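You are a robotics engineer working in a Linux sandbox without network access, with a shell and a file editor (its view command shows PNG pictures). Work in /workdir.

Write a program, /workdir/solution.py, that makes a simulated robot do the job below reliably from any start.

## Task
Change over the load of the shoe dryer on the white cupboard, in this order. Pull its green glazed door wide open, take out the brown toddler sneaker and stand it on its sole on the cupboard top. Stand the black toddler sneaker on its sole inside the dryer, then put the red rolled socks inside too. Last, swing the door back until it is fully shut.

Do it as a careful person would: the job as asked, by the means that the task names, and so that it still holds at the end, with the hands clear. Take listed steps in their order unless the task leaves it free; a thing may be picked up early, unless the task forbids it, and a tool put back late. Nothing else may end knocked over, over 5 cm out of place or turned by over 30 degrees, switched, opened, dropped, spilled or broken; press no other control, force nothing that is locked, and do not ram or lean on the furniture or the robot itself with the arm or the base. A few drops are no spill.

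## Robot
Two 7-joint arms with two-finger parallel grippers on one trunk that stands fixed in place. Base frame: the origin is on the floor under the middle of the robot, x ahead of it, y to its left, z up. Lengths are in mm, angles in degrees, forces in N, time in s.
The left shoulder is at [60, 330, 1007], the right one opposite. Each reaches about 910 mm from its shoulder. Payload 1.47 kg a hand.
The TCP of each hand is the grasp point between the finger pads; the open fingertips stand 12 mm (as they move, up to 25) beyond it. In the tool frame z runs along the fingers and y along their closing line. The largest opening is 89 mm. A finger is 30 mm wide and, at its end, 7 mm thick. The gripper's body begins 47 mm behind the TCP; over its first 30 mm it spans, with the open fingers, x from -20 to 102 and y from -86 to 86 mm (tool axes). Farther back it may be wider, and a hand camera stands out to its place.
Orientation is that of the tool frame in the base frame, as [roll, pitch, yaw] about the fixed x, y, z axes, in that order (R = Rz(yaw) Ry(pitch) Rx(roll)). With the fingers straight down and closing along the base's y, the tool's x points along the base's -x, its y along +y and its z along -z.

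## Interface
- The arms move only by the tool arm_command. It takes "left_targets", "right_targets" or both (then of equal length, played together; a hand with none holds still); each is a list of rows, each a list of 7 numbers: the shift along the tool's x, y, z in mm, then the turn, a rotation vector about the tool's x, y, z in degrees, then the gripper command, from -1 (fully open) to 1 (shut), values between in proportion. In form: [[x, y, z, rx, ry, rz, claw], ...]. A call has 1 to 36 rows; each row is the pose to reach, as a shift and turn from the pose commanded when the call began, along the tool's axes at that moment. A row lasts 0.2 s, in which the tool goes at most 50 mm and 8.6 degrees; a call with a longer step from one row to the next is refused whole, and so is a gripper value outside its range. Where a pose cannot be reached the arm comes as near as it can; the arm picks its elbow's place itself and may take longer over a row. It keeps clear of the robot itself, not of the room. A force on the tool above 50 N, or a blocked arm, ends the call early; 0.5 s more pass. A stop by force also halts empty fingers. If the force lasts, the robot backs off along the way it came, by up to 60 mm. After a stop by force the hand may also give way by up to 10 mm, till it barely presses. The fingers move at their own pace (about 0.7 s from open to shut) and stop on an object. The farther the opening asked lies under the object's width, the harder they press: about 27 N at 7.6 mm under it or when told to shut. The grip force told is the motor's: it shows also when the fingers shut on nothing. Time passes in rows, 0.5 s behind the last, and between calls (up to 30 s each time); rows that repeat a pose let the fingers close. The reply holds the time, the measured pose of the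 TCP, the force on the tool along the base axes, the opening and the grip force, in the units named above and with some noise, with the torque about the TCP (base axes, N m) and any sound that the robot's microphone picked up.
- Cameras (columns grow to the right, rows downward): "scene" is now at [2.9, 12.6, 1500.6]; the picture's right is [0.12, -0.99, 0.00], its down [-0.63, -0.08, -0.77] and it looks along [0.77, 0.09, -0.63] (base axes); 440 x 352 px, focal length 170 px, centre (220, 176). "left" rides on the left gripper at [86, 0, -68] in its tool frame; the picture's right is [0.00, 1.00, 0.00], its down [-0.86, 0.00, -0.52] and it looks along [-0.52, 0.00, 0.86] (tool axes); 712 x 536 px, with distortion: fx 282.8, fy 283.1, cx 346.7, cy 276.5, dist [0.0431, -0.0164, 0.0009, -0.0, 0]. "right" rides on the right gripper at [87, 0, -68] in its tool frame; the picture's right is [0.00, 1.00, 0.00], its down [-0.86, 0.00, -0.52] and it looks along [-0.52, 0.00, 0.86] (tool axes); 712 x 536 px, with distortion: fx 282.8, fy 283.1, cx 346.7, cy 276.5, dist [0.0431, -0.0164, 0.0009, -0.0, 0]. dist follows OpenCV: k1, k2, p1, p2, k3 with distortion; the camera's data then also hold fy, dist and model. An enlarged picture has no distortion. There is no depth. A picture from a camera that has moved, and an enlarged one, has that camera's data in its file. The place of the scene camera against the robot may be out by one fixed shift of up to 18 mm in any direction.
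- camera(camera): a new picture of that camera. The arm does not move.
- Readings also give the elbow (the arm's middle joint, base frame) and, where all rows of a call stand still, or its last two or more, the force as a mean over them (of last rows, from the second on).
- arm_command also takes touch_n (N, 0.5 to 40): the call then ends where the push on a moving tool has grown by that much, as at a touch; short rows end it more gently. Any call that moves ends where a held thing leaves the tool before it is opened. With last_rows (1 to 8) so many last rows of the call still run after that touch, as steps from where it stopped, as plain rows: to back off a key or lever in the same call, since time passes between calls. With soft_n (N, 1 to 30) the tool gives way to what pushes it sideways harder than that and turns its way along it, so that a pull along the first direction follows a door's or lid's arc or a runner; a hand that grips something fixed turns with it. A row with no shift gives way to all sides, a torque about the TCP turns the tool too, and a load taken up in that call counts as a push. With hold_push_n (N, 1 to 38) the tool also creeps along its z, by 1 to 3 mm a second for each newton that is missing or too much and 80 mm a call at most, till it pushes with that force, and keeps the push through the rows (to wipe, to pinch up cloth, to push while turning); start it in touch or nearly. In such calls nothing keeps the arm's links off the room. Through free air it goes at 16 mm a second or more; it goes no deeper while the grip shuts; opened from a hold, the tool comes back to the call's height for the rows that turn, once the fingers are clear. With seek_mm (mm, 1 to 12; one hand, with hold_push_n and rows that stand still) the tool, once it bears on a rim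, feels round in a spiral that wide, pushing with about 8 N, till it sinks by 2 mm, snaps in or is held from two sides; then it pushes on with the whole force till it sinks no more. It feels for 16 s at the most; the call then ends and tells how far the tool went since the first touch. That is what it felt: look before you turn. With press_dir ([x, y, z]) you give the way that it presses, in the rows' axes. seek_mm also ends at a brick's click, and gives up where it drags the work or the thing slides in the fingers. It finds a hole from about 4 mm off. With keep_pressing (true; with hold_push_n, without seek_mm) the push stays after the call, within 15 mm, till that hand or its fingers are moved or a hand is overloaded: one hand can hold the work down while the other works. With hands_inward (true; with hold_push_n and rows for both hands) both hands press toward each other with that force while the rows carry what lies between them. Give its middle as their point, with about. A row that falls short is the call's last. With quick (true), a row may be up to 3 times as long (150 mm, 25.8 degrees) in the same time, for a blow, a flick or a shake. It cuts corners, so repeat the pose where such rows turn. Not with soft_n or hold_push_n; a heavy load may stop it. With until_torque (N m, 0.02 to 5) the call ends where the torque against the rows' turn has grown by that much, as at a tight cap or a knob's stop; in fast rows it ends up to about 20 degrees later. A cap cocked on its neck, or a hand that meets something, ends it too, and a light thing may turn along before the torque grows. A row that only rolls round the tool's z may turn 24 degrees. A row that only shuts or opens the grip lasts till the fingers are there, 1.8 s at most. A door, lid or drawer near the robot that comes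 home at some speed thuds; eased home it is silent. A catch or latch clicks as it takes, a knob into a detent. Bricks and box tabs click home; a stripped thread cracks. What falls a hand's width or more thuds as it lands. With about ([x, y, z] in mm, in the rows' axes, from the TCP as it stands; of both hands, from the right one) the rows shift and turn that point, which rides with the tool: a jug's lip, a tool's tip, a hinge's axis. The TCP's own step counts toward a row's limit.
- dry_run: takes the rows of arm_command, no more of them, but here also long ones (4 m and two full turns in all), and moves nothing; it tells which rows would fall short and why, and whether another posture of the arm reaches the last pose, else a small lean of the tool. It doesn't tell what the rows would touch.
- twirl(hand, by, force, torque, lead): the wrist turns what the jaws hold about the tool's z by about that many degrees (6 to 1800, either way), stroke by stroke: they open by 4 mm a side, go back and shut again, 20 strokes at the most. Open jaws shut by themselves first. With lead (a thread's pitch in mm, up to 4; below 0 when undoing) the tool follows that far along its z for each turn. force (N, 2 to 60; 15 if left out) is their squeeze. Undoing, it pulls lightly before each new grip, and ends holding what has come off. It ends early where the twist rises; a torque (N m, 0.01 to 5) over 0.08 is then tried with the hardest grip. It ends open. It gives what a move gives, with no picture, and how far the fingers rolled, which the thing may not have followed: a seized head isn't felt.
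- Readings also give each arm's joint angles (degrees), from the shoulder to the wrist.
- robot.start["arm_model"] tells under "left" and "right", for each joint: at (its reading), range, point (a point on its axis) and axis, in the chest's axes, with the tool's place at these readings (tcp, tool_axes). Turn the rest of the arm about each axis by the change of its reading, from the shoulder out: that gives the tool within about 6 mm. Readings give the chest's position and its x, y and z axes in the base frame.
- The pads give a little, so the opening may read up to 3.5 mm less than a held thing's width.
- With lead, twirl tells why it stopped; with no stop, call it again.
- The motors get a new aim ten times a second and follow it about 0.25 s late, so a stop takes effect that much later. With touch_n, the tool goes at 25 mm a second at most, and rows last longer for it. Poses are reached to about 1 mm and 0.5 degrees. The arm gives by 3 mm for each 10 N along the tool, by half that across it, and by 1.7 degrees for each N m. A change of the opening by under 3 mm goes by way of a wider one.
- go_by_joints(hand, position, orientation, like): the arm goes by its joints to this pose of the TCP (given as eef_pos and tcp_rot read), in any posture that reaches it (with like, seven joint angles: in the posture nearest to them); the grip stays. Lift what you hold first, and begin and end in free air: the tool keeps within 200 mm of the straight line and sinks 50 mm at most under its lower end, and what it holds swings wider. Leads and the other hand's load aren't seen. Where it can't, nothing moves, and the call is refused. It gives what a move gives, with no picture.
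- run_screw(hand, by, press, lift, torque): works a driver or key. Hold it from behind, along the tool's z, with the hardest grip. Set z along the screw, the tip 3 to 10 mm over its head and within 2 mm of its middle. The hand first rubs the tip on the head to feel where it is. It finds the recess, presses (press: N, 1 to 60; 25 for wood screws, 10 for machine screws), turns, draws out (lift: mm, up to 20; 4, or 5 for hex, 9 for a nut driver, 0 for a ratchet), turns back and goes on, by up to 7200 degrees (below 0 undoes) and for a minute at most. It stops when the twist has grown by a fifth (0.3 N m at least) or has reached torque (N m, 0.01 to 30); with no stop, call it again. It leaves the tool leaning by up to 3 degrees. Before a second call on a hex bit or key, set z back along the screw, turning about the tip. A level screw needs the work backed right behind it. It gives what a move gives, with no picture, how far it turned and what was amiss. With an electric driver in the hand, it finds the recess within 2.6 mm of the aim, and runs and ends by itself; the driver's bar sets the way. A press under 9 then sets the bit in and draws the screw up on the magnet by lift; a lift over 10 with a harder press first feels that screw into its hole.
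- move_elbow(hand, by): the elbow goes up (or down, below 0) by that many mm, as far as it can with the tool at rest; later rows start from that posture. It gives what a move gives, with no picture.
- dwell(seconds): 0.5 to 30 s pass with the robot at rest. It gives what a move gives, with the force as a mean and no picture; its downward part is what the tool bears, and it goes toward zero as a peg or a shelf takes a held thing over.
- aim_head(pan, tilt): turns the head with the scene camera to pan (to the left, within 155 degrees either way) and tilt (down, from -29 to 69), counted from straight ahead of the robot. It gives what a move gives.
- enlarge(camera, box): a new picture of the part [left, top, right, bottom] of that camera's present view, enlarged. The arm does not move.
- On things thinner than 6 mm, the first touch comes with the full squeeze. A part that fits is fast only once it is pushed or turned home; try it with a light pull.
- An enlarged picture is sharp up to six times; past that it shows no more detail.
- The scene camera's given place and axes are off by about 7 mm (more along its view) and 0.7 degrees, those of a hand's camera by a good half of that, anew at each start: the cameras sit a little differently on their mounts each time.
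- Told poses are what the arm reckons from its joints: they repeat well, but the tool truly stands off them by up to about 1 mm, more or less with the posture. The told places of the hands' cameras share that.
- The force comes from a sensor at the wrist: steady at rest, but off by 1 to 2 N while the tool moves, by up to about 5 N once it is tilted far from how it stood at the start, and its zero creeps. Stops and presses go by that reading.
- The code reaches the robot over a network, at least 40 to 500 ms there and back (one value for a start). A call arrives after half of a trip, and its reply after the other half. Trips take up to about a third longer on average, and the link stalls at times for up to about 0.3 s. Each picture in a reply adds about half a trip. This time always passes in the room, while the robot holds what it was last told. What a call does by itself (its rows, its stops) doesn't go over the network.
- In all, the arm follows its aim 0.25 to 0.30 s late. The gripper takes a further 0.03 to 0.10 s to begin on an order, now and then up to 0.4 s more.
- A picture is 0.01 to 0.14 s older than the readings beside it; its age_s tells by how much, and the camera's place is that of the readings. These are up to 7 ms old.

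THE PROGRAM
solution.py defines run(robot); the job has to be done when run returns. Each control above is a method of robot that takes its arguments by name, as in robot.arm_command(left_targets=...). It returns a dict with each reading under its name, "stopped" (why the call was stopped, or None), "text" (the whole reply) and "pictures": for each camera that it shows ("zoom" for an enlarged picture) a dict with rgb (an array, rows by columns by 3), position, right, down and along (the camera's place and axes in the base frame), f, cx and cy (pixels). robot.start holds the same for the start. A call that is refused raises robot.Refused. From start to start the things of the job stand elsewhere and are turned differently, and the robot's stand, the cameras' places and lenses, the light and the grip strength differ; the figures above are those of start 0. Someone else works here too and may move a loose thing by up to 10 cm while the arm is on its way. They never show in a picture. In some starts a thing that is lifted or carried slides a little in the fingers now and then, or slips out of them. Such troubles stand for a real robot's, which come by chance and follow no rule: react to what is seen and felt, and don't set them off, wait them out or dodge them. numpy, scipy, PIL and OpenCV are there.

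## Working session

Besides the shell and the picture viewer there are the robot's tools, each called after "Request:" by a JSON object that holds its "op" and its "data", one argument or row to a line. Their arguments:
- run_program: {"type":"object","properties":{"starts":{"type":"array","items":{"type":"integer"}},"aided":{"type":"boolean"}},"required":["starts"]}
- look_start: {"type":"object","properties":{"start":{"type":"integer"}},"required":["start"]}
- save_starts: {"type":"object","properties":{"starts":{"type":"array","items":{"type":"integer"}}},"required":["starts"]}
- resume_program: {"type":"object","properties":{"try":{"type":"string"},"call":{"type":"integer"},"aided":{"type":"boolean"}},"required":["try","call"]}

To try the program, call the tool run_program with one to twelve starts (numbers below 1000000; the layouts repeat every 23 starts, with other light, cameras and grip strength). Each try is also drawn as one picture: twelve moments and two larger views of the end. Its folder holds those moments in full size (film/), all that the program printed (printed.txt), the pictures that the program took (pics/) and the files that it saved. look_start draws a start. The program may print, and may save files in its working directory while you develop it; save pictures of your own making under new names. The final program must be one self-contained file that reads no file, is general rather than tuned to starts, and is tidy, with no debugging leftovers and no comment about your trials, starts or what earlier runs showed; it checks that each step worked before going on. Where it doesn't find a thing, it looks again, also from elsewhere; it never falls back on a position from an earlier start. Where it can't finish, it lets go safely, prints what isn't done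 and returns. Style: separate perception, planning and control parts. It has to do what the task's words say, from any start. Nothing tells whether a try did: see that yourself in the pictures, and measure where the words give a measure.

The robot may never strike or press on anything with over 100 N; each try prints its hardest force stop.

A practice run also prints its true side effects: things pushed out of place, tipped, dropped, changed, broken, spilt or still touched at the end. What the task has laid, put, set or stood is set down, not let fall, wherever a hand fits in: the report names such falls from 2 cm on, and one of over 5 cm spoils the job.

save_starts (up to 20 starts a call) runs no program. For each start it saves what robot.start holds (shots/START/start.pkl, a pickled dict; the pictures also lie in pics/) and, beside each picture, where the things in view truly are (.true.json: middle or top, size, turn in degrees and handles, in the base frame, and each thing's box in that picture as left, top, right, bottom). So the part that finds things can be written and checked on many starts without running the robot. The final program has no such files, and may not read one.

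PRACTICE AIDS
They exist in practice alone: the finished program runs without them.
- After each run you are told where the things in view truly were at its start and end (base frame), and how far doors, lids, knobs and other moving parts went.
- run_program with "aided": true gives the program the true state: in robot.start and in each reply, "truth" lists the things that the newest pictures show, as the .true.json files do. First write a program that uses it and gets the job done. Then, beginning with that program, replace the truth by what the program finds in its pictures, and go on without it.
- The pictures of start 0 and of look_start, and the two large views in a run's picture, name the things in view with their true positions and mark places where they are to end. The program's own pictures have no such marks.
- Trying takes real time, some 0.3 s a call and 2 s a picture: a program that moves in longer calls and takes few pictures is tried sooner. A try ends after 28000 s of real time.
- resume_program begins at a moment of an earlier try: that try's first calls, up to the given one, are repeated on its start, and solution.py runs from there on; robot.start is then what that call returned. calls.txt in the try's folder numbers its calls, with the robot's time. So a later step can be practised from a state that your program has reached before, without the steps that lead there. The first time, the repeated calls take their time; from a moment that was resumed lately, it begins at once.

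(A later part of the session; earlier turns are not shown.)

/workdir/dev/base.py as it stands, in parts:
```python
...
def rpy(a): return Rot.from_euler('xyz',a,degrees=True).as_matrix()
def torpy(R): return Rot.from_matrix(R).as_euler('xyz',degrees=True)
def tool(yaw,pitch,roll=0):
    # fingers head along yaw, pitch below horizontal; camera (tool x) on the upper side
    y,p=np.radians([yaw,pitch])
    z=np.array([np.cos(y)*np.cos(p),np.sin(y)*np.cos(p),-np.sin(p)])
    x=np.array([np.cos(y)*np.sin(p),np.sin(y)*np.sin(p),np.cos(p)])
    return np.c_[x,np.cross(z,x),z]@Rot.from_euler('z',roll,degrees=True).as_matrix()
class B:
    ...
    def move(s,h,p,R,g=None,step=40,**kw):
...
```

```bash
cd /workdir/runs/004_start0; ls -R . | head -60; cat printed.txt | cut -c1-400 | head -40; cat calls.txt
```

```text
.:
calls.txt
film
film.png
pics
printed.txt
r0.pkl
r1.pkl
s0.pkl
s1.pkl
s2.pkl
s3.pkl
solution.py

./film:
00_0s.png
01_0s.png
02_5s.png
03_5s.png
04_5s.png
05_5s.png
06_5s.png
07_13s.png
08_13s.png
09_13s.png
10_13s.png
11_13s.png

./pics:
000_left.json
000_left.png
000_right.json
000_right.png
000_scene.json
000_scene.png
004_scene.json
004_scene.png
005_zoom.json
005_zoom.png
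008_right.json
008_right.png
009_zoom.json
009_zoom.png
012_right.json
012_right.png
013_zoom.json
013_zoom.png
['Refused', 'start']
move left [ 250  620 1250] -> [249.8, 620.6, 1249.7] [-179.7, 0.0, 179.9] [78.1, -63.5, -28.6, 74.5, -62.1, 151.1, -174.7] None [] 4.55
clock: 3.2
left_eef_pos: [249.8, 620.6, 1249.7]
left_tcp_rot: [-179.7, 0.0, 179.9]
left_force: [0.0, -0.2, 0.0]
left_wrist_torque: [0.01, -0.02, 0.0]
left_grip_width: 88.8
left_finger_force: 0.2
left_joint angles: [78.1, -63.5, -28.6, 74.5, -62.1, 151.1, -174.7]
left_elbow: [35.2, 572.1, 1179.1]
right_eef_pos: [356.6, -161.8, 1141.2]
right_tcp_rot: [-179.9, 0.0, -179.9]
right_force: [0.4, -0.1, 0.2]
right_wrist_torque: [0.02, 0.05, 0.0]
right_grip_width: 88.8
right_finger_force: 0.0
right_joint angles: [61.7, -27.3, -22.7, 111.7, -10.3, 93.7, -139.4]
right_elbow: [34.2, -420.1, 1289.9]
left joints allow a turn about the tool's z of: [0.0, -360.0]
chest position: [-0.1, -0.0, 1006.9]
chest axes: [[1.0, 0.0, 0.0], [0.0, 1.0, 0.0001], [0.0, -0.0001, 1.0]]
head pan, tilt: [6.8, 39.4]
dict_keys(['stopped', 'text', 'clock', 'left_eef_pos', 'left_tcp_rot', 'left_force', 'left_wrist_torque', 'left_grip_width', 'left_finger_force', 'left_joint angles', 'left_elbow', 'right_eef_pos', 'right_tcp_rot', 'right_force', 'right_wrist_torque', 'right_grip_width', 'right_finger_force', 'right_joint angles', 'right_elbow', "left joints allow a turn about the tool's z of", 'chest position', '
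move right [ 300 -450 1250] -> [299.1, -449.8, 1249.6] [179.9, 0.0, -179.9] [62.6, -48.7, -32.9, 91.4, -31.0, 127.8, -160.9] None [] 3.02
taken
dict_keys(['stopped', 'text', 'taken', 'truth', 'pictures'])
2.44 times; it has an f, cx and cy of its own
{'position': array([   2.9,   12.4, 1500.6]), 'right': array([ 1.185e-01, -9.930e-01, -1.000e-04]), 'down': array([-0.6304, -0.0752, -0.7726]), 'along': array([ 0.7672,  0.0916, -0.6348]), 'f': 415.5, 'cx': 171.1, 'cy': 210.2, 'age_s': 0.028}
{'stopped': None, 'text': "right hand would fall short: row 1 (row 1: the arm would meet the robot's body; short by 183.0 mm and 107.0 degrees; another posture of the arm reaches the last pose)", 'right hand would fall short': "row 1 (row 1: the arm would meet the robot's body; short by 183.0 mm and 107.0 degrees; another posture of the arm reaches the last pose)", 'truth': [{'name': 'shoe dryer d
clock: 9.4
left_eef_pos: [250.3, 619.9, 1250.1]
left_tcp_rot: [180.0, 0.0, 180.0]
left_force: [-0.1, 0.1, -0.1]
left_wrist_torque: [-0.02, -0.01, 0.01]
left_grip_width: 88.8
left_finger_force: 0.0
left_joint angles: [78.1, -63.3, -28.6, 74.7, -62.3, 151.1, -174.7]
left_elbow: [35.1, 571.0, 1180.0]
right_eef_pos: [400.2, -200.0, 1100.1]
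1 3.2 s arm_command
2 5.4 s arm_command
3 5.5 s camera
4 5.6 s enlarge
5 5.7 s dry_run
6 9.4 s go_by_joints
7 9.5 s camera
8 9.6 s enlarge
9 12.5 s arm_command
10 12.6 s camera
11 12.7 s enlarge
```

View /workdir/runs/004_start0/film.png

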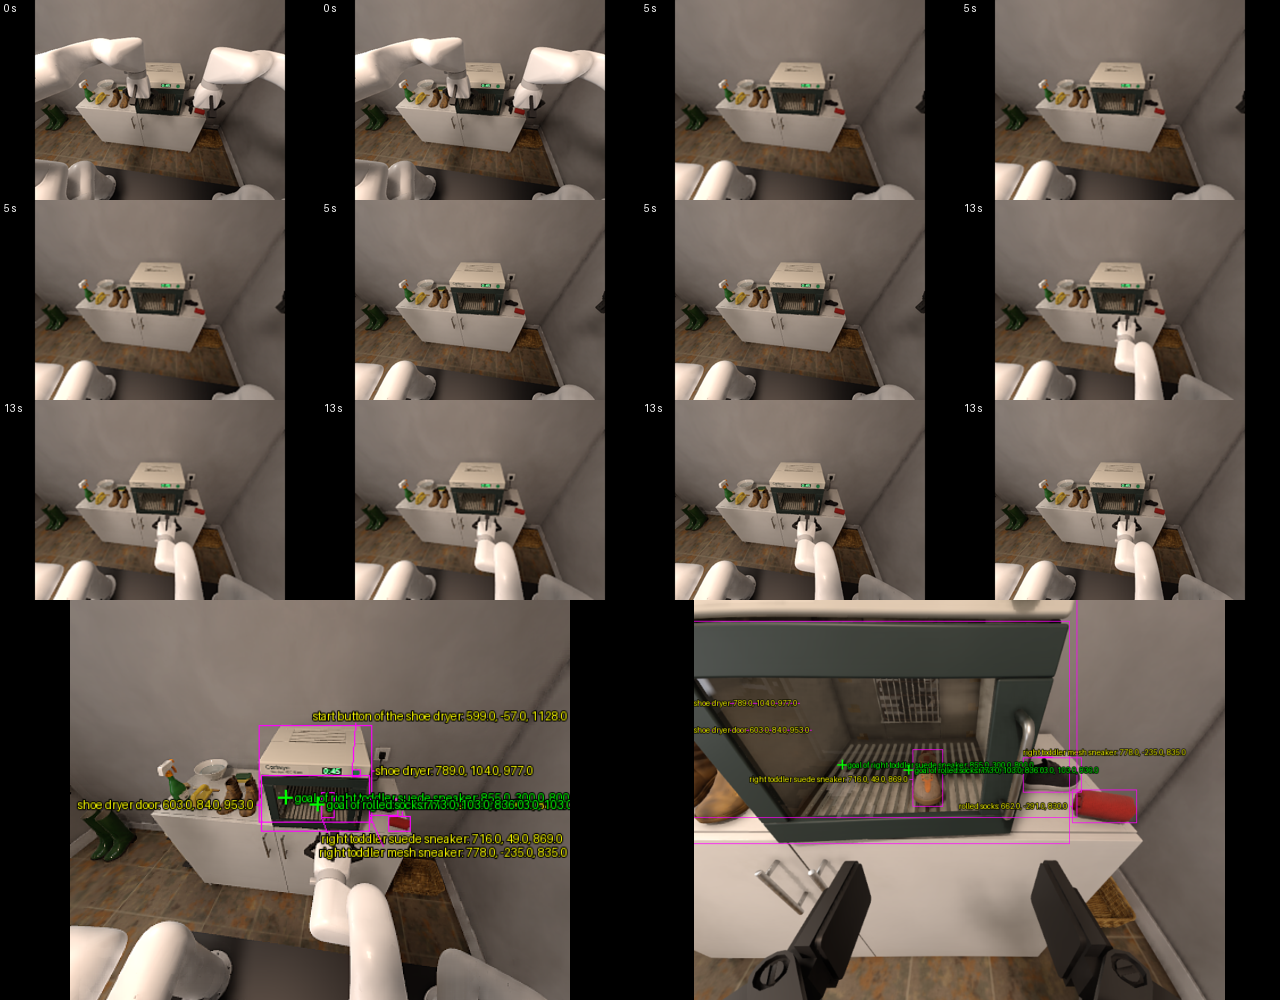

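View /workdir/runs/004_start0/pics/005_zoom.png

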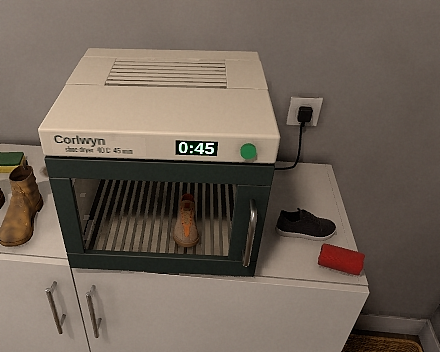

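View /workdir/runs/004_start0/pics/008_right.png

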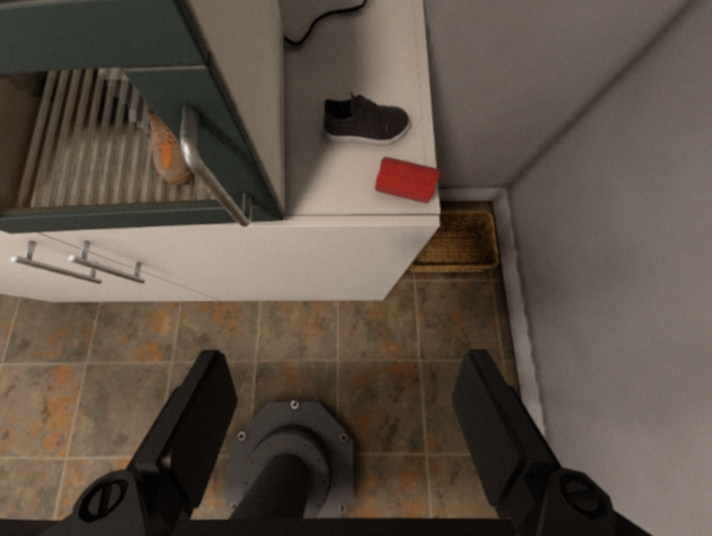

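View /workdir/runs/004_start0/pics/012_right.png

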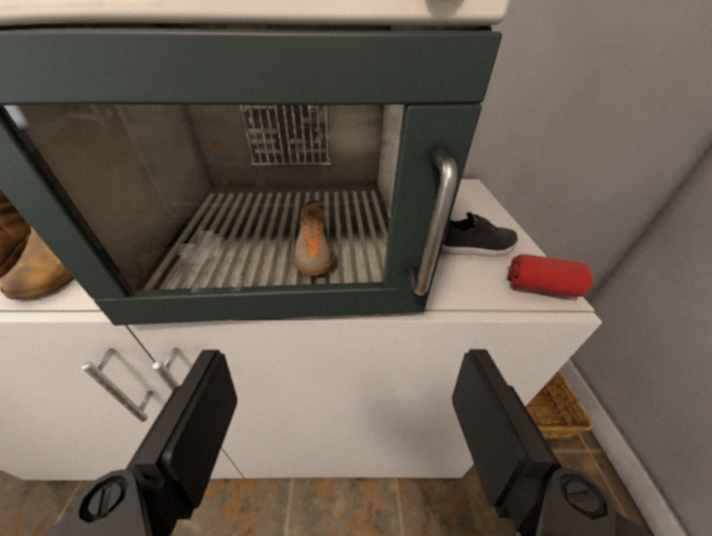

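```bash
cd /workdir; cat > dev/kin0.py <<'E'
import pickle,numpy as np
from scipy.spatial.transform import Rotation as Rot
np.set_printoptions(precision=3,suppress=True,linewidth=150)
for s in (0,1,16):
  d=pickle.load(open(f'shots/{s}/start.pkl','rb'))
  print(d['chest position'],d['chest axes'])
  for h in('left','right'):
    m=d['arm_model'][h]
    P=np.array(m['point']+[m['tcp']]);A=np.array(m['axis']);T=np.array(m['tool_axes']).T
    A/=np.linalg.norm(A,axis=1)[:,None]
    for j in range(6,-1,-1):
        R=Rot.from_rotvec(-A[j]*np.radians(m['at'][j])).as_matrix()
        P[j+1:]=(P[j+1:]-P[j])@R.T+P[j]; A[j+1:]=A[j+1:]@R.T; T=R@T
    print(s,h);print(np.c_[P[:7],A]);print(P[7],T.T.ravel())
E
python3 dev/kin0.py
```

```text
[-0.1, -0.0, 1006.9] [[1.0, 0.0004, 0.0], [-0.0004, 1.0, 0.0], [0.0, 0.0, 1.0]]
0 left
[[ 60.    330.      0.      0.      0.     -1.   ]
 [ 60.    330.      0.     -0.      1.      0.   ]
 [ 60.003 329.988 293.042  -0.      0.     -1.   ]
 [112.468 329.978 292.996  -0.      1.     -0.   ]
 [ 34.944 329.965 635.545  -0.     -0.     -1.   ]
 [ 34.944 329.965 635.545  -0.      1.      0.   ]
 [-41.009 329.991 732.584  -0.      0.     -1.   ]]
[-40.922 330.009 882.384] [-1. -0.  0.  0. -1. -0.  0. -0.  1.]
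0 right
[[  60.    -330.       0.       0.       0.       1.   ]
 [  60.    -330.       0.      -0.       1.       0.   ]
 [  60.003 -330.005  292.945   -0.      -0.       1.   ]
 [ 112.514 -330.     292.985   -0.       1.      -0.   ]
 [  35.029 -329.958  635.444    0.       0.       1.   ]
 [  35.029 -329.958  635.444   -0.       1.      -0.   ]
 [ -40.927 -329.977  732.387   -0.       0.       1.   ]]
[ -40.932 -330.034  882.187] [-1. -0. -0.  0. -1.  0. -0.  0.  1.]
[0.0, -0.1, 1007.1] [[1.0, 0.0004, 0.0], [-0.0004, 1.0, 0.0], [0.0, 0.0, 1.0]]
1 left
[[ 60.    330.      0.      0.      0.     -1.   ]
 [ 60.    330.      0.      0.      1.      0.   ]
 [ 60.034 329.979 292.988   0.     -0.     -1.   ]
 [112.493 330.02  293.031   0.      1.      0.   ]
 [ 34.921 330.037 635.583   0.     -0.     -1.   ]
 [ 34.921 330.037 635.583   0.      1.     -0.   ]
 [-41.093 329.994 732.657   0.      0.     -1.   ]]
[-41.109 329.957 882.457] [-1.  0. -0. -0. -1. -0. -0. -0.  1.]
1 right
[[  60.    -330.       0.       0.       0.       1.   ]
 [  60.    -330.       0.      -0.       1.       0.   ]
 [  60.02  -329.992  292.981   -0.       0.       1.   ]
 [ 112.485 -329.978  293.027   -0.       1.      -0.   ]
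 [  35.063 -330.028  635.51     0.      -0.       1.   ]
 [  35.063 -330.028  635.51    -0.       1.      -0.   ]
 [ -40.936 -330.008  732.511   -0.       0.       1.   ]]
[ -40.881 -329.971  882.312] [-1. -0. -0.  0. -1.  0. -0.  0.  1.]
[0.1, -0.1, 1007.1] [[1.0, -0.0002, 0.0], [0.0002, 1.0, 0.0], [0.0, 0.0, 1.0]]
16 left
[[ 60.    330.      0.      0.      0.     -1.   ]
 [ 60.    330.      0.      0.      1.      0.   ]
 [ 60.037 330.032 292.979  -0.      0.     -1.   ]
 [112.473 330.016 292.982  -0.      1.     -0.   ]
 [ 35.007 330.    635.489  -0.      0.     -1.   ]
 [ 35.007 330.    635.489  -0.      1.      0.   ]
 [-40.999 329.982 732.504  -0.      0.     -1.   ]]
[-40.961 329.948 882.304] [-1. -0.  0.  0. -1. -0.  0. -0.  1.]
16 right
[[  60.    -330.       0.       0.       0.       1.   ]
 [  60.    -330.       0.      -0.       1.       0.   ]
 [  59.928 -330.043  292.989   -0.      -0.       1.   ]
 [ 112.464 -330.024  293.015   -0.       1.       0.   ]
 [  34.889 -330.001  635.499   -0.      -0.       1.   ]
 [  34.889 -330.001  635.499   -0.       1.       0.   ]
 [ -41.135 -330.005  732.499   -0.       0.       1.   ]]
[ -41.151 -330.043  882.299] [-1. -0. -0.  0. -1.  0. -0.  0.  1.]
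```

View /workdir/runs/004_start0/pics/013_zoom.png

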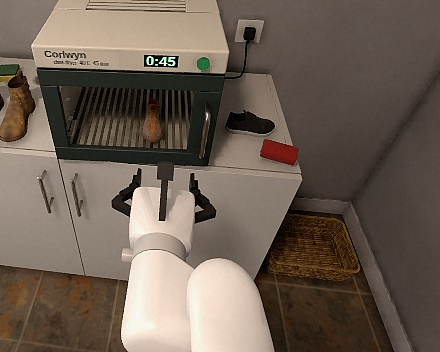

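```bash
cd /workdir; cat > dev/cam.py <<'E'
import json,cv2,numpy as np,pickle
np.set_printoptions(precision=1,suppress=True,linewidth=150)
class Cam:
    def __init__(s,p):
        if isinstance(p,str):
            d=json.load(open(p+'.json')); d['rgb']=cv2.imread(p+'.png')[:,:,::-1].copy(); p=d
        s.d=p; s.rgb=p['rgb']; s.c=np.array(p['position'],float)
        s.R=np.array([p['right'],p['down'],p['along']],float)
        s.K=np.array([[p['f'],0,p['cx']],[0,p.get('fy',p['f']),p['cy']],[0,0,1]],float)
        s.dist=np.array(p.get('dist',[0]*5),float)
    def proj(s,P):
        q=(np.asarray(P,float).reshape(-1,3)-s.c)@s.R.T
        return cv2.projectPoints(q,np.zeros(3),np.zeros(3),s.K,s.dist)[0].reshape(-1,2)
    def ray(s,px):
        n=cv2.undistortPoints(np.array(px,float).reshape(-1,1,2),s.K,s.dist).reshape(-1,2)
        return np.c_[n,np.ones(len(n))]@s.R
    def hit(s,px,n,d):
        r=s.ray(px); n=np.array(n,float); t=(d-s.c@n)/(r@n); return s.c+r*t[:,None]
    def inframe(s,o,yaw):
        import copy
        c=copy.copy(s); R=Rz(yaw); c.c=(s.c-np.array([o[0],o[1],0]))@R; c.R=s.R@R; return c
def Rz(a):
    a=np.radians(a); return np.array([[np.cos(a),-np.sin(a),0],[np.sin(a),np.cos(a),0],[0,0,1]])
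def tri(obs):
    A=np.zeros((3,3));b=np.zeros(3)
    for c,px in obs:
        r=c.ray(px)[0]; r/=np.linalg.norm(r); M=np.eye(3)-np.outer(r,r); A+=M;b+=M@c.c
    return np.linalg.solve(A,b)
E
cat > dev/t1.py <<'E'
from cam import *
o=(585,293);yaw=3.0
a=Cam('runs/004_start0/pics/008_right');b=Cam('runs/004_start0/pics/012_right')
print('floor corner',a.hit([[497,197],[512,300],[530,400]],[0,0,1],0))
print('cupboard',a.hit([[440,214],[285,214],[424,0],[440,225]],[0,0,1],800))
A=a.inframe(o,yaw);B=b.inframe(o,yaw)
print('door',B.hit([[502,32],[482,103],[405,104],[384,283],[423,311],[113,324],[128,296],[5,104],[490,24]],[1,0,0],0))
print('handle top',tri([(A,[187,148]),(B,[449,165])]),'low',tri([(A,[244,220]),(B,[421,290])]))
print('handle',B.hit([[449,163],[421,292],[432,225],[444,225]],[1,0,0],-40))
print('rack',B.hit([[210,193],[378,190]],[0,0,1],836))
print('pillar',a.hit([[294,403],[354,450],[228,450]],[0,0,1],0))
E
python3 dev/t1.py
```

```text
floor corner [[1097.3 -897.2    0. ]
 [ 612.2 -900.     0. ]
 [ 219.8 -911.2    0. ]]
cupboard [[ 616.  -344.5  800. ]
 [ 616.2 -101.1  800. ]
 [1058.7 -345.1  800. ]
 [ 597.4 -343.1  800. ]]
door [[   0.  -395.9 1091.7]
 [  -0.  -395.9 1050.3]
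 [   0.  -335.6 1050.5]
 [   0.  -336.8  862.5]
 [   0.  -394.5  808.9]
 [   0.     8.3  805.6]
 [   0.   -33.3  854.2]
 [   0.   -42.2 1051. ]
 [   0.  -386.2 1095.7]]
handle top [ -40.3 -365.8 1017.6] low [ -42.6 -366.   891.6]
handle [[ -40.  -365.1 1019.6]
 [ -40.  -368.4  885. ]
 [ -40.  -363.4  966.8]
 [ -40.  -374.   966.5]]
rack [[ 316.8  -24.4  836. ]
 [ 320.2 -373.3  836. ]]
pillar [[ 202.2   10.6    0. ]
 [  40.3 -224.5    0. ]
 [  42.1  249.9    0. ]]
```

```bash
cd /workdir; cat > dev/kin.py <<'E'
import numpy as np
from scipy.spatial.transform import Rotation as Rot
np.set_printoptions(precision=1,suppress=True,linewidth=170)
P0=np.array([[0,0,0],[0,0,0],[0,0,293],[52.5,0,293],[-25,0,635.5],[-25,0,635.5],[-101,0,732.5],[-101,0,882.3]],float)
LO=np.radians([-175,-116,-175,-3,-175,-95,-175]);HI=np.radians([175,118,175,181,175,178,175])
def fk(h,q):
    s=1 if h=='right' else -1
    R=np.eye(3);p=np.array([60,-330*s,1007.]);ps=[];ax=[]
    for j in range(7):
        if j: p=p+R@(P0[j]-P0[j-1])
        a=np.array([0,0,s] if j%2==0 else [0,1,0],float)
        ps.append(p);ax.append(R@a);R=R@Rot.from_rotvec(a*q[j]).as_matrix()
    t=p+R@(P0[7]-P0[6]);ps=np.array(ps);ax=np.array(ax)
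    return t,R@np.diag([-1,-1,1]),np.r_[np.cross(ax,t-ps).T/1000,ax.T],ps
def track(h,q,p1,R1,n=60,W=np.ones(7)):
    q=np.radians(q);p0,R0,_,_=fk(h,q);rv=Rot.from_matrix(R0.T@R1).as_rotvec()
    for i in range(1,n+1):
        pt=p0+(np.array(p1)-p0)*i/n;Rt=R0@Rot.from_rotvec(rv*i/n).as_matrix()
        for k in range(4):
            p,R,J,_=fk(h,q);e=np.r_[(pt-p)/1000,Rot.from_matrix(Rt@R.T).as_rotvec()]
            q=np.clip(q+W*(J.T@np.linalg.solve((J*W)@J.T+1e-5*np.eye(6),e)),LO,HI)
    return np.degrees(q)
if __name__=='__main__':
    from base import *
    print(fk('left',np.radians([53.9,-20.4,-16.2,104.0,-5.6,95.6,-142.0]))[:2])
    print(track('left',[53.9,-20.4,-16.2,104.0,-5.6,95.6,-142.0],[250,620,1250],rpy([180,0,180])),[78.1,-63.5,-28.6,74.5,-62.1,151.1,-174.7])
    print(track('right',[61.7,-27.3,-22.7,111.7,-10.3,93.7,-139.4],[300,-450,1250],rpy([180,0,180])),[62.6,-48.7,-32.9,91.4,-31.0,127.8,-160.9])
    print(track('right',[-23.1,-71.0,38.6,152.7,42.4,48.1,-8.6],[400,0,1000],tool(0,10)),[-23.2,-74.4,82.0,153.5,-19.1,3.5,95.4])
E
python3 dev/kin.py
```

```text
(array([ 366.3,  136.2, 1162.8]), array([[-1.,  0.,  0.],
       [ 0.,  1., -0.],
       [-0., -0., -1.]]))
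[  73.5  -61.2  -31.9   75.5  -58.9  147.3 -175. ] [78.1, -63.5, -28.6, 74.5, -62.1, 151.1, -174.7]
[  54.7  -44.9  -32.8   92.   -27.7  124.7 -166.4] [62.6, -48.7, -32.9, 91.4, -31.0, 127.8, -160.9]
[-24.4 -96.2  94.5 147.8  66.1  15.   31.5] [-23.2, -74.4, 82.0, 153.5, -19.1, 3.5, 95.4]
```

```bash
cd /workdir; (cat dev/base.py; sed '/^if __name__/,$d' dev/kin.py) > solution.py; cat >> solution.py <<'E'
def run(robot):
    b=B(robot);log=[]
    def rec(tag): log.append((tag,b.last['right_joint angles'],b.last['right_eef_pos'],b.last['right_tcp_rot'],b.last['clock']))
    b.move('left',[250,620,1250],rpy([180,0,180]))
    for q in ([20,-30,0,120,0,45,0],[50,-50,-40,130,-40,50,30],[-10,-50,40,130,30,50,-30]):
        p,R,_,_=fk('right',np.radians(q))
        print('goal',q,p,torpy(R))
        try: b.last=robot.go_by_joints(hand='right',position=list(map(float,p)),orientation=list(map(float,torpy(R))),like=q)
        except robot.Refused as e: print('refused',e); continue
        print(b.last['right_joint angles'],b.last['right_eef_pos'],b.last['clock']); rec('joint')
        for k in range(2):
            b.last=robot.arm_command(right_targets=[[0,0,0,0,0,0,-1]]*10); print('still',b.last['right_joint angles']); rec('still')
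        for k in range(2):
            b.move('right',p+[0,0,10],R,step=1);rec('slow')
            b.move('right',p,R,step=1);rec('slow')
        for d in ([-50,0,0],[-50,100,0],[-50,100,-100],[-50,-100,-100],[0,0,0]):
            b.move('right',p+d,R);rec('fast')
        try:
            b.last=robot.move_elbow(hand='right',by=-30); print('elbow',b.last['right_joint angles'],b.last['right_elbow']); rec('elbow')
        except robot.Refused as e: print('refused',e)
    pickle.dump(log,open('log.pkl','wb'))
E
python3 -c "
import sys; sys.path.insert(0,'dev')
from kin import *
for q in ([20,-30,0,120,0,45,0],[50,-50,-40,130,-40,50,30],[-10,-50,40,130,30,50,-30]): print(fk('right',np.radians(q))[0],fk('right',np.radians(q))[1][:,2])"
```

```text
[ 501.4 -169.3 1243.7] [ 0.7  0.2 -0.7]
[ 506.5 -367.  1176.1] [ 0.7  0.1 -0.7]
[ 386.5  -37.5 1173.8] [ 0.6  0.2 -0.7]
```

```bash
cd /workdir; sed -i 's/for d in (\[-50,0,0\],\[-50,100,0\],\[-50,100,-100\],\[-50,-100,-100\],\[0,0,0\])/for d in ([-60,0,0],[-60,100,0],[-60,100,-100],[-60,-100,-100],[-60,0,0],[0,0,0])/' solution.py; grep -n "for d in" solution.py
```

```text
64:        for d in ([-60,0,0],[-60,100,0],[-60,100,-100],[-60,-100,-100],[-60,0,0],[0,0,0]):
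```

Request:
{"op": "run_program", "data": {
  "starts": [21]
}}

```text
start 21: the program ran to its end; ended at 86 s after 43 calls; force stops 0; side effects: none; picture: runs/005_start21/film.png
truly, at the start (base frame, mm): shoe dryer door middle [756.0, 127.0, 953.0], turned to 0.0 degrees (shut 0.0, open 110.0); right toddler suede sneaker middle [868.0, 91.0, 869.0], turned -178.0 degrees; right toddler mesh sneaker middle [902.0, -174.0, 835.0], turned -110.0 degrees; shoe dryer top [926.0, 144.0, 836.0], turned 92.0 degrees; rolled socks middle [717.0, -226.0, 830.0], turned -92.0 degrees
truly, at the end (base frame, mm): shoe dryer door middle [756.0, 127.0, 953.0], turned to 0.0 degrees (shut 0.0, open 110.0); right toddler suede sneaker middle [868.0, 91.0, 869.0], turned -178.0 degrees; shoe-care cupboard top top [905.0, 300.0, 800.0], turned -90.0 degrees; right toddler mesh sneaker middle [902.0, -174.0, 835.0], turned -110.0 degrees; shoe dryer top [926.0, 144.0, 836.0], turned 92.0 degrees; rolled socks middle [717.0, -226.0, 830.0], turned -92.0 degrees; start button of the shoe dryer middle [749.0, -13.0, 1128.0], slid to -0.0 (shut 0.0, open 4.0)
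truly, parts that move: shoe dryer door turns from 0 (shut) to 110 (open) degrees: 0 at the start, 0 to 0 on the way, 0 at the end; start button of the shoe dryer slides from 0 (shut) to 4 (open) mm: -0 at the start, -0 to -0 on the way, -0 at the end
7] None [] 1.79
move right [ 447. -267. 1176.] -> [446.9, -266.4, 1177.4] [-166.7, -41.2, -11.1] [43.7, -51.5, -21.4, 137.7, -34.4, 52.0, 41.4] None [] 1.67
move right [ 447. -267. 1076.] -> [446.2, -267.8, 1075.6] [-166.5, -41.5, -10.6] [38.9, -52.8, -26.5, 154.4, -42.5, 36.4, 45.4] None [] 1.87
move right [ 447. -467. 1076.] -> [446.1, -466.9, 1076.0] [-166.6, -41.1, -10.8] [34.8, -64.8, -50.5, 146.4, -44.7, 45.0, 15.4] None [] 2.24
move right [ 447. -367. 1176.] -> [446.8, -366.2, 1176.1] [-167.0, -41.6, -11.1] [39.6, -58.2, -30.6, 137.5, -35.3, 53.8, 28.2] None [] 2.48
move right [ 507. -367. 1176.] -> [506.7, -367.1, 1175.9] [-166.9, -41.6, -11.1] [45.7, -47.6, -38.0, 130.7, -36.0, 47.6, 27.4] None [] 1.65
elbow [56.3, -54.2, -42.3, 129.3, -46.8, 54.0, 34.2] [-30.1, -528.1, 1210.0]
goal [-10, -50, 40, 130, 30, 50, -30] [ 386.5  -37.5 1173.8] [156.2 -35.8  57.1]
[-8.7, -49.3, 39.5, 130.2, 28.4, 49.4, -29.1] [386.2, -37.2, 1173.3] 61.7
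still [-8.6, -49.3, 39.4, 130.2, 28.4, 49.3, -29.0]
still [-8.6, -49.3, 39.4, 130.2, 28.4, 49.3, -29.0]
move right [ 386.  -38. 1184.] -> [386.8, -37.7, 1183.6] [155.9, -35.8, 57.4] [-8.9, -48.8, 38.9, 128.5, 27.8, 50.6, -28.9] None [] 4.15
move right [ 386.  -38. 1174.] -> [386.6, -37.4, 1173.5] [156.8, -35.8, 56.4] [-8.7, -48.9, 39.4, 129.9, 28.3, 49.6, -28.3] None [] 4.21
move right [ 386.  -38. 1184.] -> [386.5, -37.4, 1184.1] [156.0, -35.7, 57.4] [-8.7, -48.7, 38.7, 128.4, 27.5, 50.6, -28.7] None [] 4.8
move right [ 386.  -38. 1174.] -> [386.5, -37.5, 1173.4] [156.0, -35.7, 57.4] [-8.2, -49.0, 39.3, 130.2, 27.9, 49.1, -28.7] None [] 4.0
move right [ 326.  -38. 1174.] -> [326.0, -37.5, 1174.4] [156.6, -36.0, 56.7] [-3.1, -59.0, 37.2, 133.6, 29.3, 56.0, -25.3] None [] 2.5
move right [ 326.   62. 1174.] -> [326.5, 63.1, 1173.0] [156.3, -35.5, 57.1] [-12.4, -51.4, 52.6, 120.3, 29.5, 54.5, -15.7] None [] 2.28
move right [ 326.   62. 1074.] -> [326.5, 61.0, 1074.0] [155.9, -35.8, 57.5] [-9.6, -53.8, 60.8, 134.9, 36.0, 40.5, -15.8] None [] 2.26
move right [ 326. -138. 1074.] -> [326.4, -137.0, 1073.4] [156.0, -36.1, 57.3] [6.9, -71.9, 28.9, 160.7, 31.2, 46.7, -34.8] None [] 2.55
move right [ 326.  -38. 1174.] -> [327.7, -36.4, 1173.9] [156.2, -35.6, 56.9] [-2.9, -58.3, 37.4, 133.4, 28.4, 55.7, -24.8] None [] 3.03
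move right [ 386.  -38. 1174.] -> [386.0, -37.6, 1174.2] [156.3, -35.5, 56.9] [-8.4, -48.9, 39.3, 129.8, 27.7, 49.8, -28.2] None [] 1.7
elbow [-18.8, -55.9, 43.1, 128.8, 39.6, 55.2, -36.7] [-137.9, -224.9, 1203.2]
```

```bash
cd /workdir; cat > dev/t2.py <<'E'
from kin import *
from base import *
log=pickle.load(open('runs/005_start21/log.pkl','rb'))
for a,b in zip(log,log[1:]):
    if b[0]=='fast':
        q=track('right',a[1],b[2],rpy(b[3]),n=20); print(np.array(b[1]),q-b[1])
    if b[0]=='joint': print('J',b[1],b[4]-a[4])
E
python3 dev/t2.py; grep -n "goal" -A3 runs/005_start21/printed.txt | head -20
```

```text
[ 20.7 -40.7   2.2 126.7  -0.9  49.    3.4] [ 0.2  0.  -0.1 -0.  -0.2  0.1  0.1]
[ 18.4 -31.7  15.  119.5  -3.2  47.6  15.8] [ 0.2  0.  -0.1 -0.1 -0.2  0.   0.1]
[ 18.2 -33.9  16.7 137.4  -3.7  31.6  18.4] [ 0.1  0.  -0.1 -0.  -0.1  0.  -0. ]
[ 20.9 -50.7 -12.4 147.5  -2.3  38.  -10. ] [ 0.3 -0.1 -0.2  0.  -0.5 -0.   0.3]
[ 20.5 -40.5   2.5 126.5  -1.1  49.1   3.9] [ 0.3 -0.  -0.2 -0.  -0.3 -0.   0.2]
[ 20.9 -29.9  -0.8 120.1  -0.3  44.7   0. ] [ 0.1 -0.  -0.1 -0.  -0.1  0.   0.1]
J [47.4, -48.6, -38.9, 130.4, -37.4, 48.5, 28.1] 1.2999999999999972
[ 41.2 -59.4 -31.5 137.4 -36.8  54.6  28.7] [-0.2  0.1  0.   0.1  0.2 -0.1 -0.1]
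[ 43.7 -51.5 -21.4 137.7 -34.4  52.   41.4] [-0.2  0.1  0.1  0.   0.1 -0.1 -0. ]
[ 38.9 -52.8 -26.5 154.4 -42.5  36.4  45.4] [-0.  -0.1 -0.   0.  -0.  -0.  -0. ]
[ 34.8 -64.8 -50.5 146.4 -44.7  45.   15.4] [ 0.  -0.1  0.  -0.  -0.   0.2  0.1]
[ 39.6 -58.2 -30.6 137.5 -35.3  53.8  28.2] [-0. -0.  0.  0. -0.  0. -0.]
[ 45.7 -47.6 -38.  130.7 -36.   47.6  27.4] [-0.5  0.3  0.2 -0.   0.6 -0.2 -0.4]
J [-8.7, -49.3, 39.5, 130.2, 28.4, 49.4, -29.1] 2.4000000000000057
[ -3.1 -59.   37.2 133.6  29.3  56.  -25.3] [ 0.4  0.2 -0.1  0.  -0.5 -0.2  0.4]
[-12.4 -51.4  52.6 120.3  29.5  54.5 -15.7] [-0.   0.   0.1 -0.1 -0.   0.1  0.1]
[ -9.6 -53.8  60.8 134.9  36.   40.5 -15.8] [ 0.2  0.1 -0.1  0.1 -0.2 -0.1  0.2]
[  6.9 -71.9  28.9 160.7  31.2  46.7 -34.8] [-0.7 -0.3  0.4 -0.2  0.9  0.3 -0.7]
[ -2.9 -58.3  37.4 133.4  28.4  55.7 -24.8] [ 0.3  0.2 -0.1 -0.1 -0.5 -0.2  0.3]
[ -8.4 -48.9  39.3 129.8  27.7  49.8 -28.2] [ 0.1  0.1 -0.1  0.1 -0.1 -0.1  0. ]
2:goal [20, -30, 0, 120, 0, 45, 0] [ 501.4 -169.3 1243.7] [180. -45.  20.]
3-[21.0, -29.9, -0.8, 119.9, -0.7, 45.1, 0.7] [501.7, -169.7, 1243.9] 7.5
4-still [21.0, -29.9, -0.8, 119.9, -0.8, 45.1, 0.6]
5-still [21.0, -29.9, -0.8, 119.9, -0.8, 45.1, 0.6]
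--
17:goal [50, -50, -40, 130, -40, 50, 30] [ 506.5 -367.  1176.1] [-166.7  -41.5  -10.9]
18-[47.4, -48.6, -38.9, 130.4, -37.4, 48.5, 28.1] [506.3, -367.8, 1175.7] 34.3
19-still [47.5, -48.6, -39.0, 130.4, -37.4, 48.4, 28.0]
20-still [47.5, -48.6, -39.0, 130.4, -37.4, 48.4, 28.0]
--
32:goal [-10, -50, 40, 130, 30, 50, -30] [ 386.5  -37.5 1173.8] [156.2 -35.8  57.1]
33-[-8.7, -49.3, 39.5, 130.2, 28.4, 49.4, -29.1] [386.2, -37.2, 1173.3] 61.7
34-still [-8.6, -49.3, 39.4, 130.2, 28.4, 49.3, -29.0]
35-still [-8.6, -49.3, 39.4, 130.2, 28.4, 49.3, -29.0]
```

```bash
cd /workdir; cat >> dev/base.py <<'E'
    def joint(s,h,p,R,like=None):
        kw={} if like is None else {'like':[float(x) for x in like]}
        try: s.last=s.r.go_by_joints(hand=h,position=list(map(float,p)),orientation=list(map(float,torpy(R))),**kw)
        except s.r.Refused as e: print('refused',e); return False
        print('joint',h,s.last[h+'_joint angles'],s.last[h+'_eef_pos'],s.last['stopped']); return True
    def shot(s,cam,box=None):
        r=s.r.camera(camera=cam) if box is None else s.r.enlarge(camera=cam,box=box)
        p=list(r['pictures'].values())[0]
        p={**p,'cam':cam,'state':{k:v for k,v in s.last.items() if k not in('pictures','text')},'truth':r.get('truth')}
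        pickle.dump(p,open(f'shot{s.n:02d}.pkl','wb')); s.n+=1; return p
def campose(c,target,up=(0,0,1)):
    al=np.array(target,float)-c; al/=np.linalg.norm(al); ri=np.cross(al,up); ri/=np.linalg.norm(ri); dn=np.cross(al,ri)
    R=np.c_[ri,dn,al]@np.array([[0,1,0],[-.8564,0,-.5164],[-.5164,0,.8564]])
    R=Rot.from_matrix(R).as_matrix()
    return np.array(c)-R@[86.5,0,-68],R
E
(cat dev/base.py; sed '/^if __name__/,$d' dev/kin.py) > solution.py; cat >> solution.py <<'E'
def run(robot):
    b=B(robot)
    def goq(h,q):
        p,R,_,_=fk(h,np.radians(q)); return b.joint(h,p,R,q)
    b.move('left',[330,400,1250],rpy([180,0,180]))
    b.move('right',[330,-300,1250],rpy([180,0,180]))
    for h,o,s in(('right','left',1),('left','right',-1)):
        goq(o,[0,-40,0,120,0,70,0])
        goq(h,[0,-20,0,110,0,20,0])
        b.last=robot.aim_head(pan=-60*s,tilt=40); b.shot('scene',[110,88,330,264])
        b.last=robot.aim_head(pan=-90*s,tilt=60); b.shot('scene',[80,64,360,288])
        b.joint(o,*campose(np.array([330,130*s,1230.]),[300,-330*s,1200]))
        b.shot(o)
        goq(h,[0,-20,0,110,90,20,0]); b.shot(o)
        b.joint(o,*campose(np.array([480,-20*s,1300.]),[500,-330*s,1300]))
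        goq(h,[0,-20,0,110,0,20,0]); b.shot(o)
        goq(h,[0,-20,0,110,0,20,90]); b.shot(o)
        b.last=robot.arm_command(**{h+'_targets':[[0,0,0,0,0,0,1]]}); b.shot(o)
        b.last=robot.arm_command(**{h+'_targets':[[0,0,0,0,0,0,-1]]})
    goq('right',[0,-40,0,120,0,70,0])
    b.joint('left',*campose(np.array([450,250,1150.]),[0,0,1100])); b.shot('left')
E
```

```text
(no output)
```

Request:
{"op": "run_program", "data": {
  "starts": [21],
  "aided": true
}}

```text
start 21: the program ran to its end; ended at 51 s after 41 calls; force stops 0; side effects: none; picture: runs/006_start21/film.png
truly, at the start (base frame, mm): shoe dryer door middle [756.0, 127.0, 953.0], turned to 0.0 degrees (shut 0.0, open 110.0); right toddler suede sneaker middle [868.0, 91.0, 869.0], turned -178.0 degrees; right toddler mesh sneaker middle [902.0, -174.0, 835.0], turned -110.0 degrees; shoe dryer top [926.0, 144.0, 836.0], turned 92.0 degrees; rolled socks middle [717.0, -226.0, 830.0], turned -92.0 degrees
truly, at the end (base frame, mm): shoe dryer door middle [756.0, 127.0, 953.0], turned to 0.0 degrees (shut 0.0, open 110.0); right toddler suede sneaker middle [868.0, 91.0, 869.0], turned -178.0 degrees; shoe-care cupboard top top [905.0, 300.0, 800.0], turned -90.0 degrees; right toddler mesh sneaker middle [902.0, -174.0, 835.0], turned -110.0 degrees; rolled socks middle [717.0, -226.0, 830.0], turned -92.0 degrees
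truly, parts that move: shoe dryer door turns from 0 (shut) to 110 (open) degrees: 0 at the start, 0 to 0 on the way, 0 at the end
move left [ 330  400 1250] -> [329.8, 399.3, 1250.1] [-179.8, 0.1, -179.9] [62.3, -41.6, -33.9, 91.3, -25.7, 122.1, -158.8] None [] 3.22
move right [ 330 -300 1250] -> [330.0, -299.5, 1249.7] [180.0, 0.3, -179.9] [76.2, -40.0, -31.4, 92.9, -23.1, 120.4, -141.2] None [] 3.3
joint left [0.3, -40.1, -0.1, 120.1, -0.2, 70.0, 0.3] [424.5, 329.6, 1225.0] None
joint right [126.8, -34.4, -64.0, 65.4, 98.2, -68.4, -142.7] [609.5, -330.1, 1364.8] None
refused it found no way there; nothing moved
refused it found no way there; nothing moved
refused it found no way there; nothing moved
joint right [126.8, -34.4, -64.1, 65.4, 98.2, -68.4, -142.7] [609.6, -329.9, 1364.9] None
joint right [123.1, -30.2, -67.9, 65.8, 105.0, -64.0, -53.0] [609.7, -329.7, 1364.5] None
joint right [0.1, -39.9, 0.0, 119.9, -0.2, 70.2, 0.4] [424.7, -329.9, 1224.9] None
joint left [0.4, -19.8, -0.4, 109.7, -0.1, 20.4, 0.0] [610.2, 329.8, 1364.6] None
refused it found no way there; nothing moved
joint left [0.7, -20.0, -0.6, 110.0, 90.1, 20.0, -0.4] [609.5, 317.1, 1377.5] None
refused it found no way there; nothing moved
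joint left [-2.2, -20.0, 1.8, 110.0, 1.8, 19.8, -1.2] [609.9, 330.6, 1364.9] None
joint left [-2.1, -20.0, 1.8, 110.2, 2.0, 19.7, 88.6] [609.6, 330.3, 1364.7] None
joint right [0.2, -39.8, 0.0, 119.8, -0.2, 70.2, 0.4] [424.9, -329.6, 1225.1] None
joint left [21.2, 36.0, -30.7, 99.5, 55.6, 164.1, -152.3] [363.9, 201.8, 1101.7] None
```

```bash
cd /workdir; cat > dev/sheet.py <<'E'
import sys,cv2,numpy as np,pickle,glob
def sheet(ims,cols,out,w=None):
    H=max(i.shape[0] for i in ims);W=max(i.shape[1] for i in ims)
    ims=[cv2.copyMakeBorder(i,0,H-i.shape[0],0,W-i.shape[1],0) for i in ims]
    while len(ims)%cols: ims.append(ims[0]*0)
    m=np.vstack([np.hstack(ims[i:i+cols]) for i in range(0,len(ims),cols)])
    if w: m=cv2.resize(m,None,fx=w/m.shape[1],fy=w/m.shape[1],interpolation=cv2.INTER_AREA)
    cv2.imwrite(out,m)
if __name__=='__main__':
    fs=sys.argv[3:];ims=[]
    for f in fs:
        im=pickle.load(open(f,'rb'))['rgb'][:,:,::-1].copy() if f.endswith('pkl') else cv2.imread(f)
        if im.shape[1]!=712: im=cv2.resize(im,(int(im.shape[1]*536/im.shape[0]),536),interpolation=cv2.INTER_CUBIC)
        cv2.putText(im,f.split('/')[-1][:-4],(5,25),0,0.9,(0,255,255),2);ims.append(im)
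    sheet(ims,int(sys.argv[1]),'dev/sheet.png',int(sys.argv[2]))
E
python3 dev/sheet.py 4 1600 runs/006_start21/shot*.pkl
```

```text
(no output)
```

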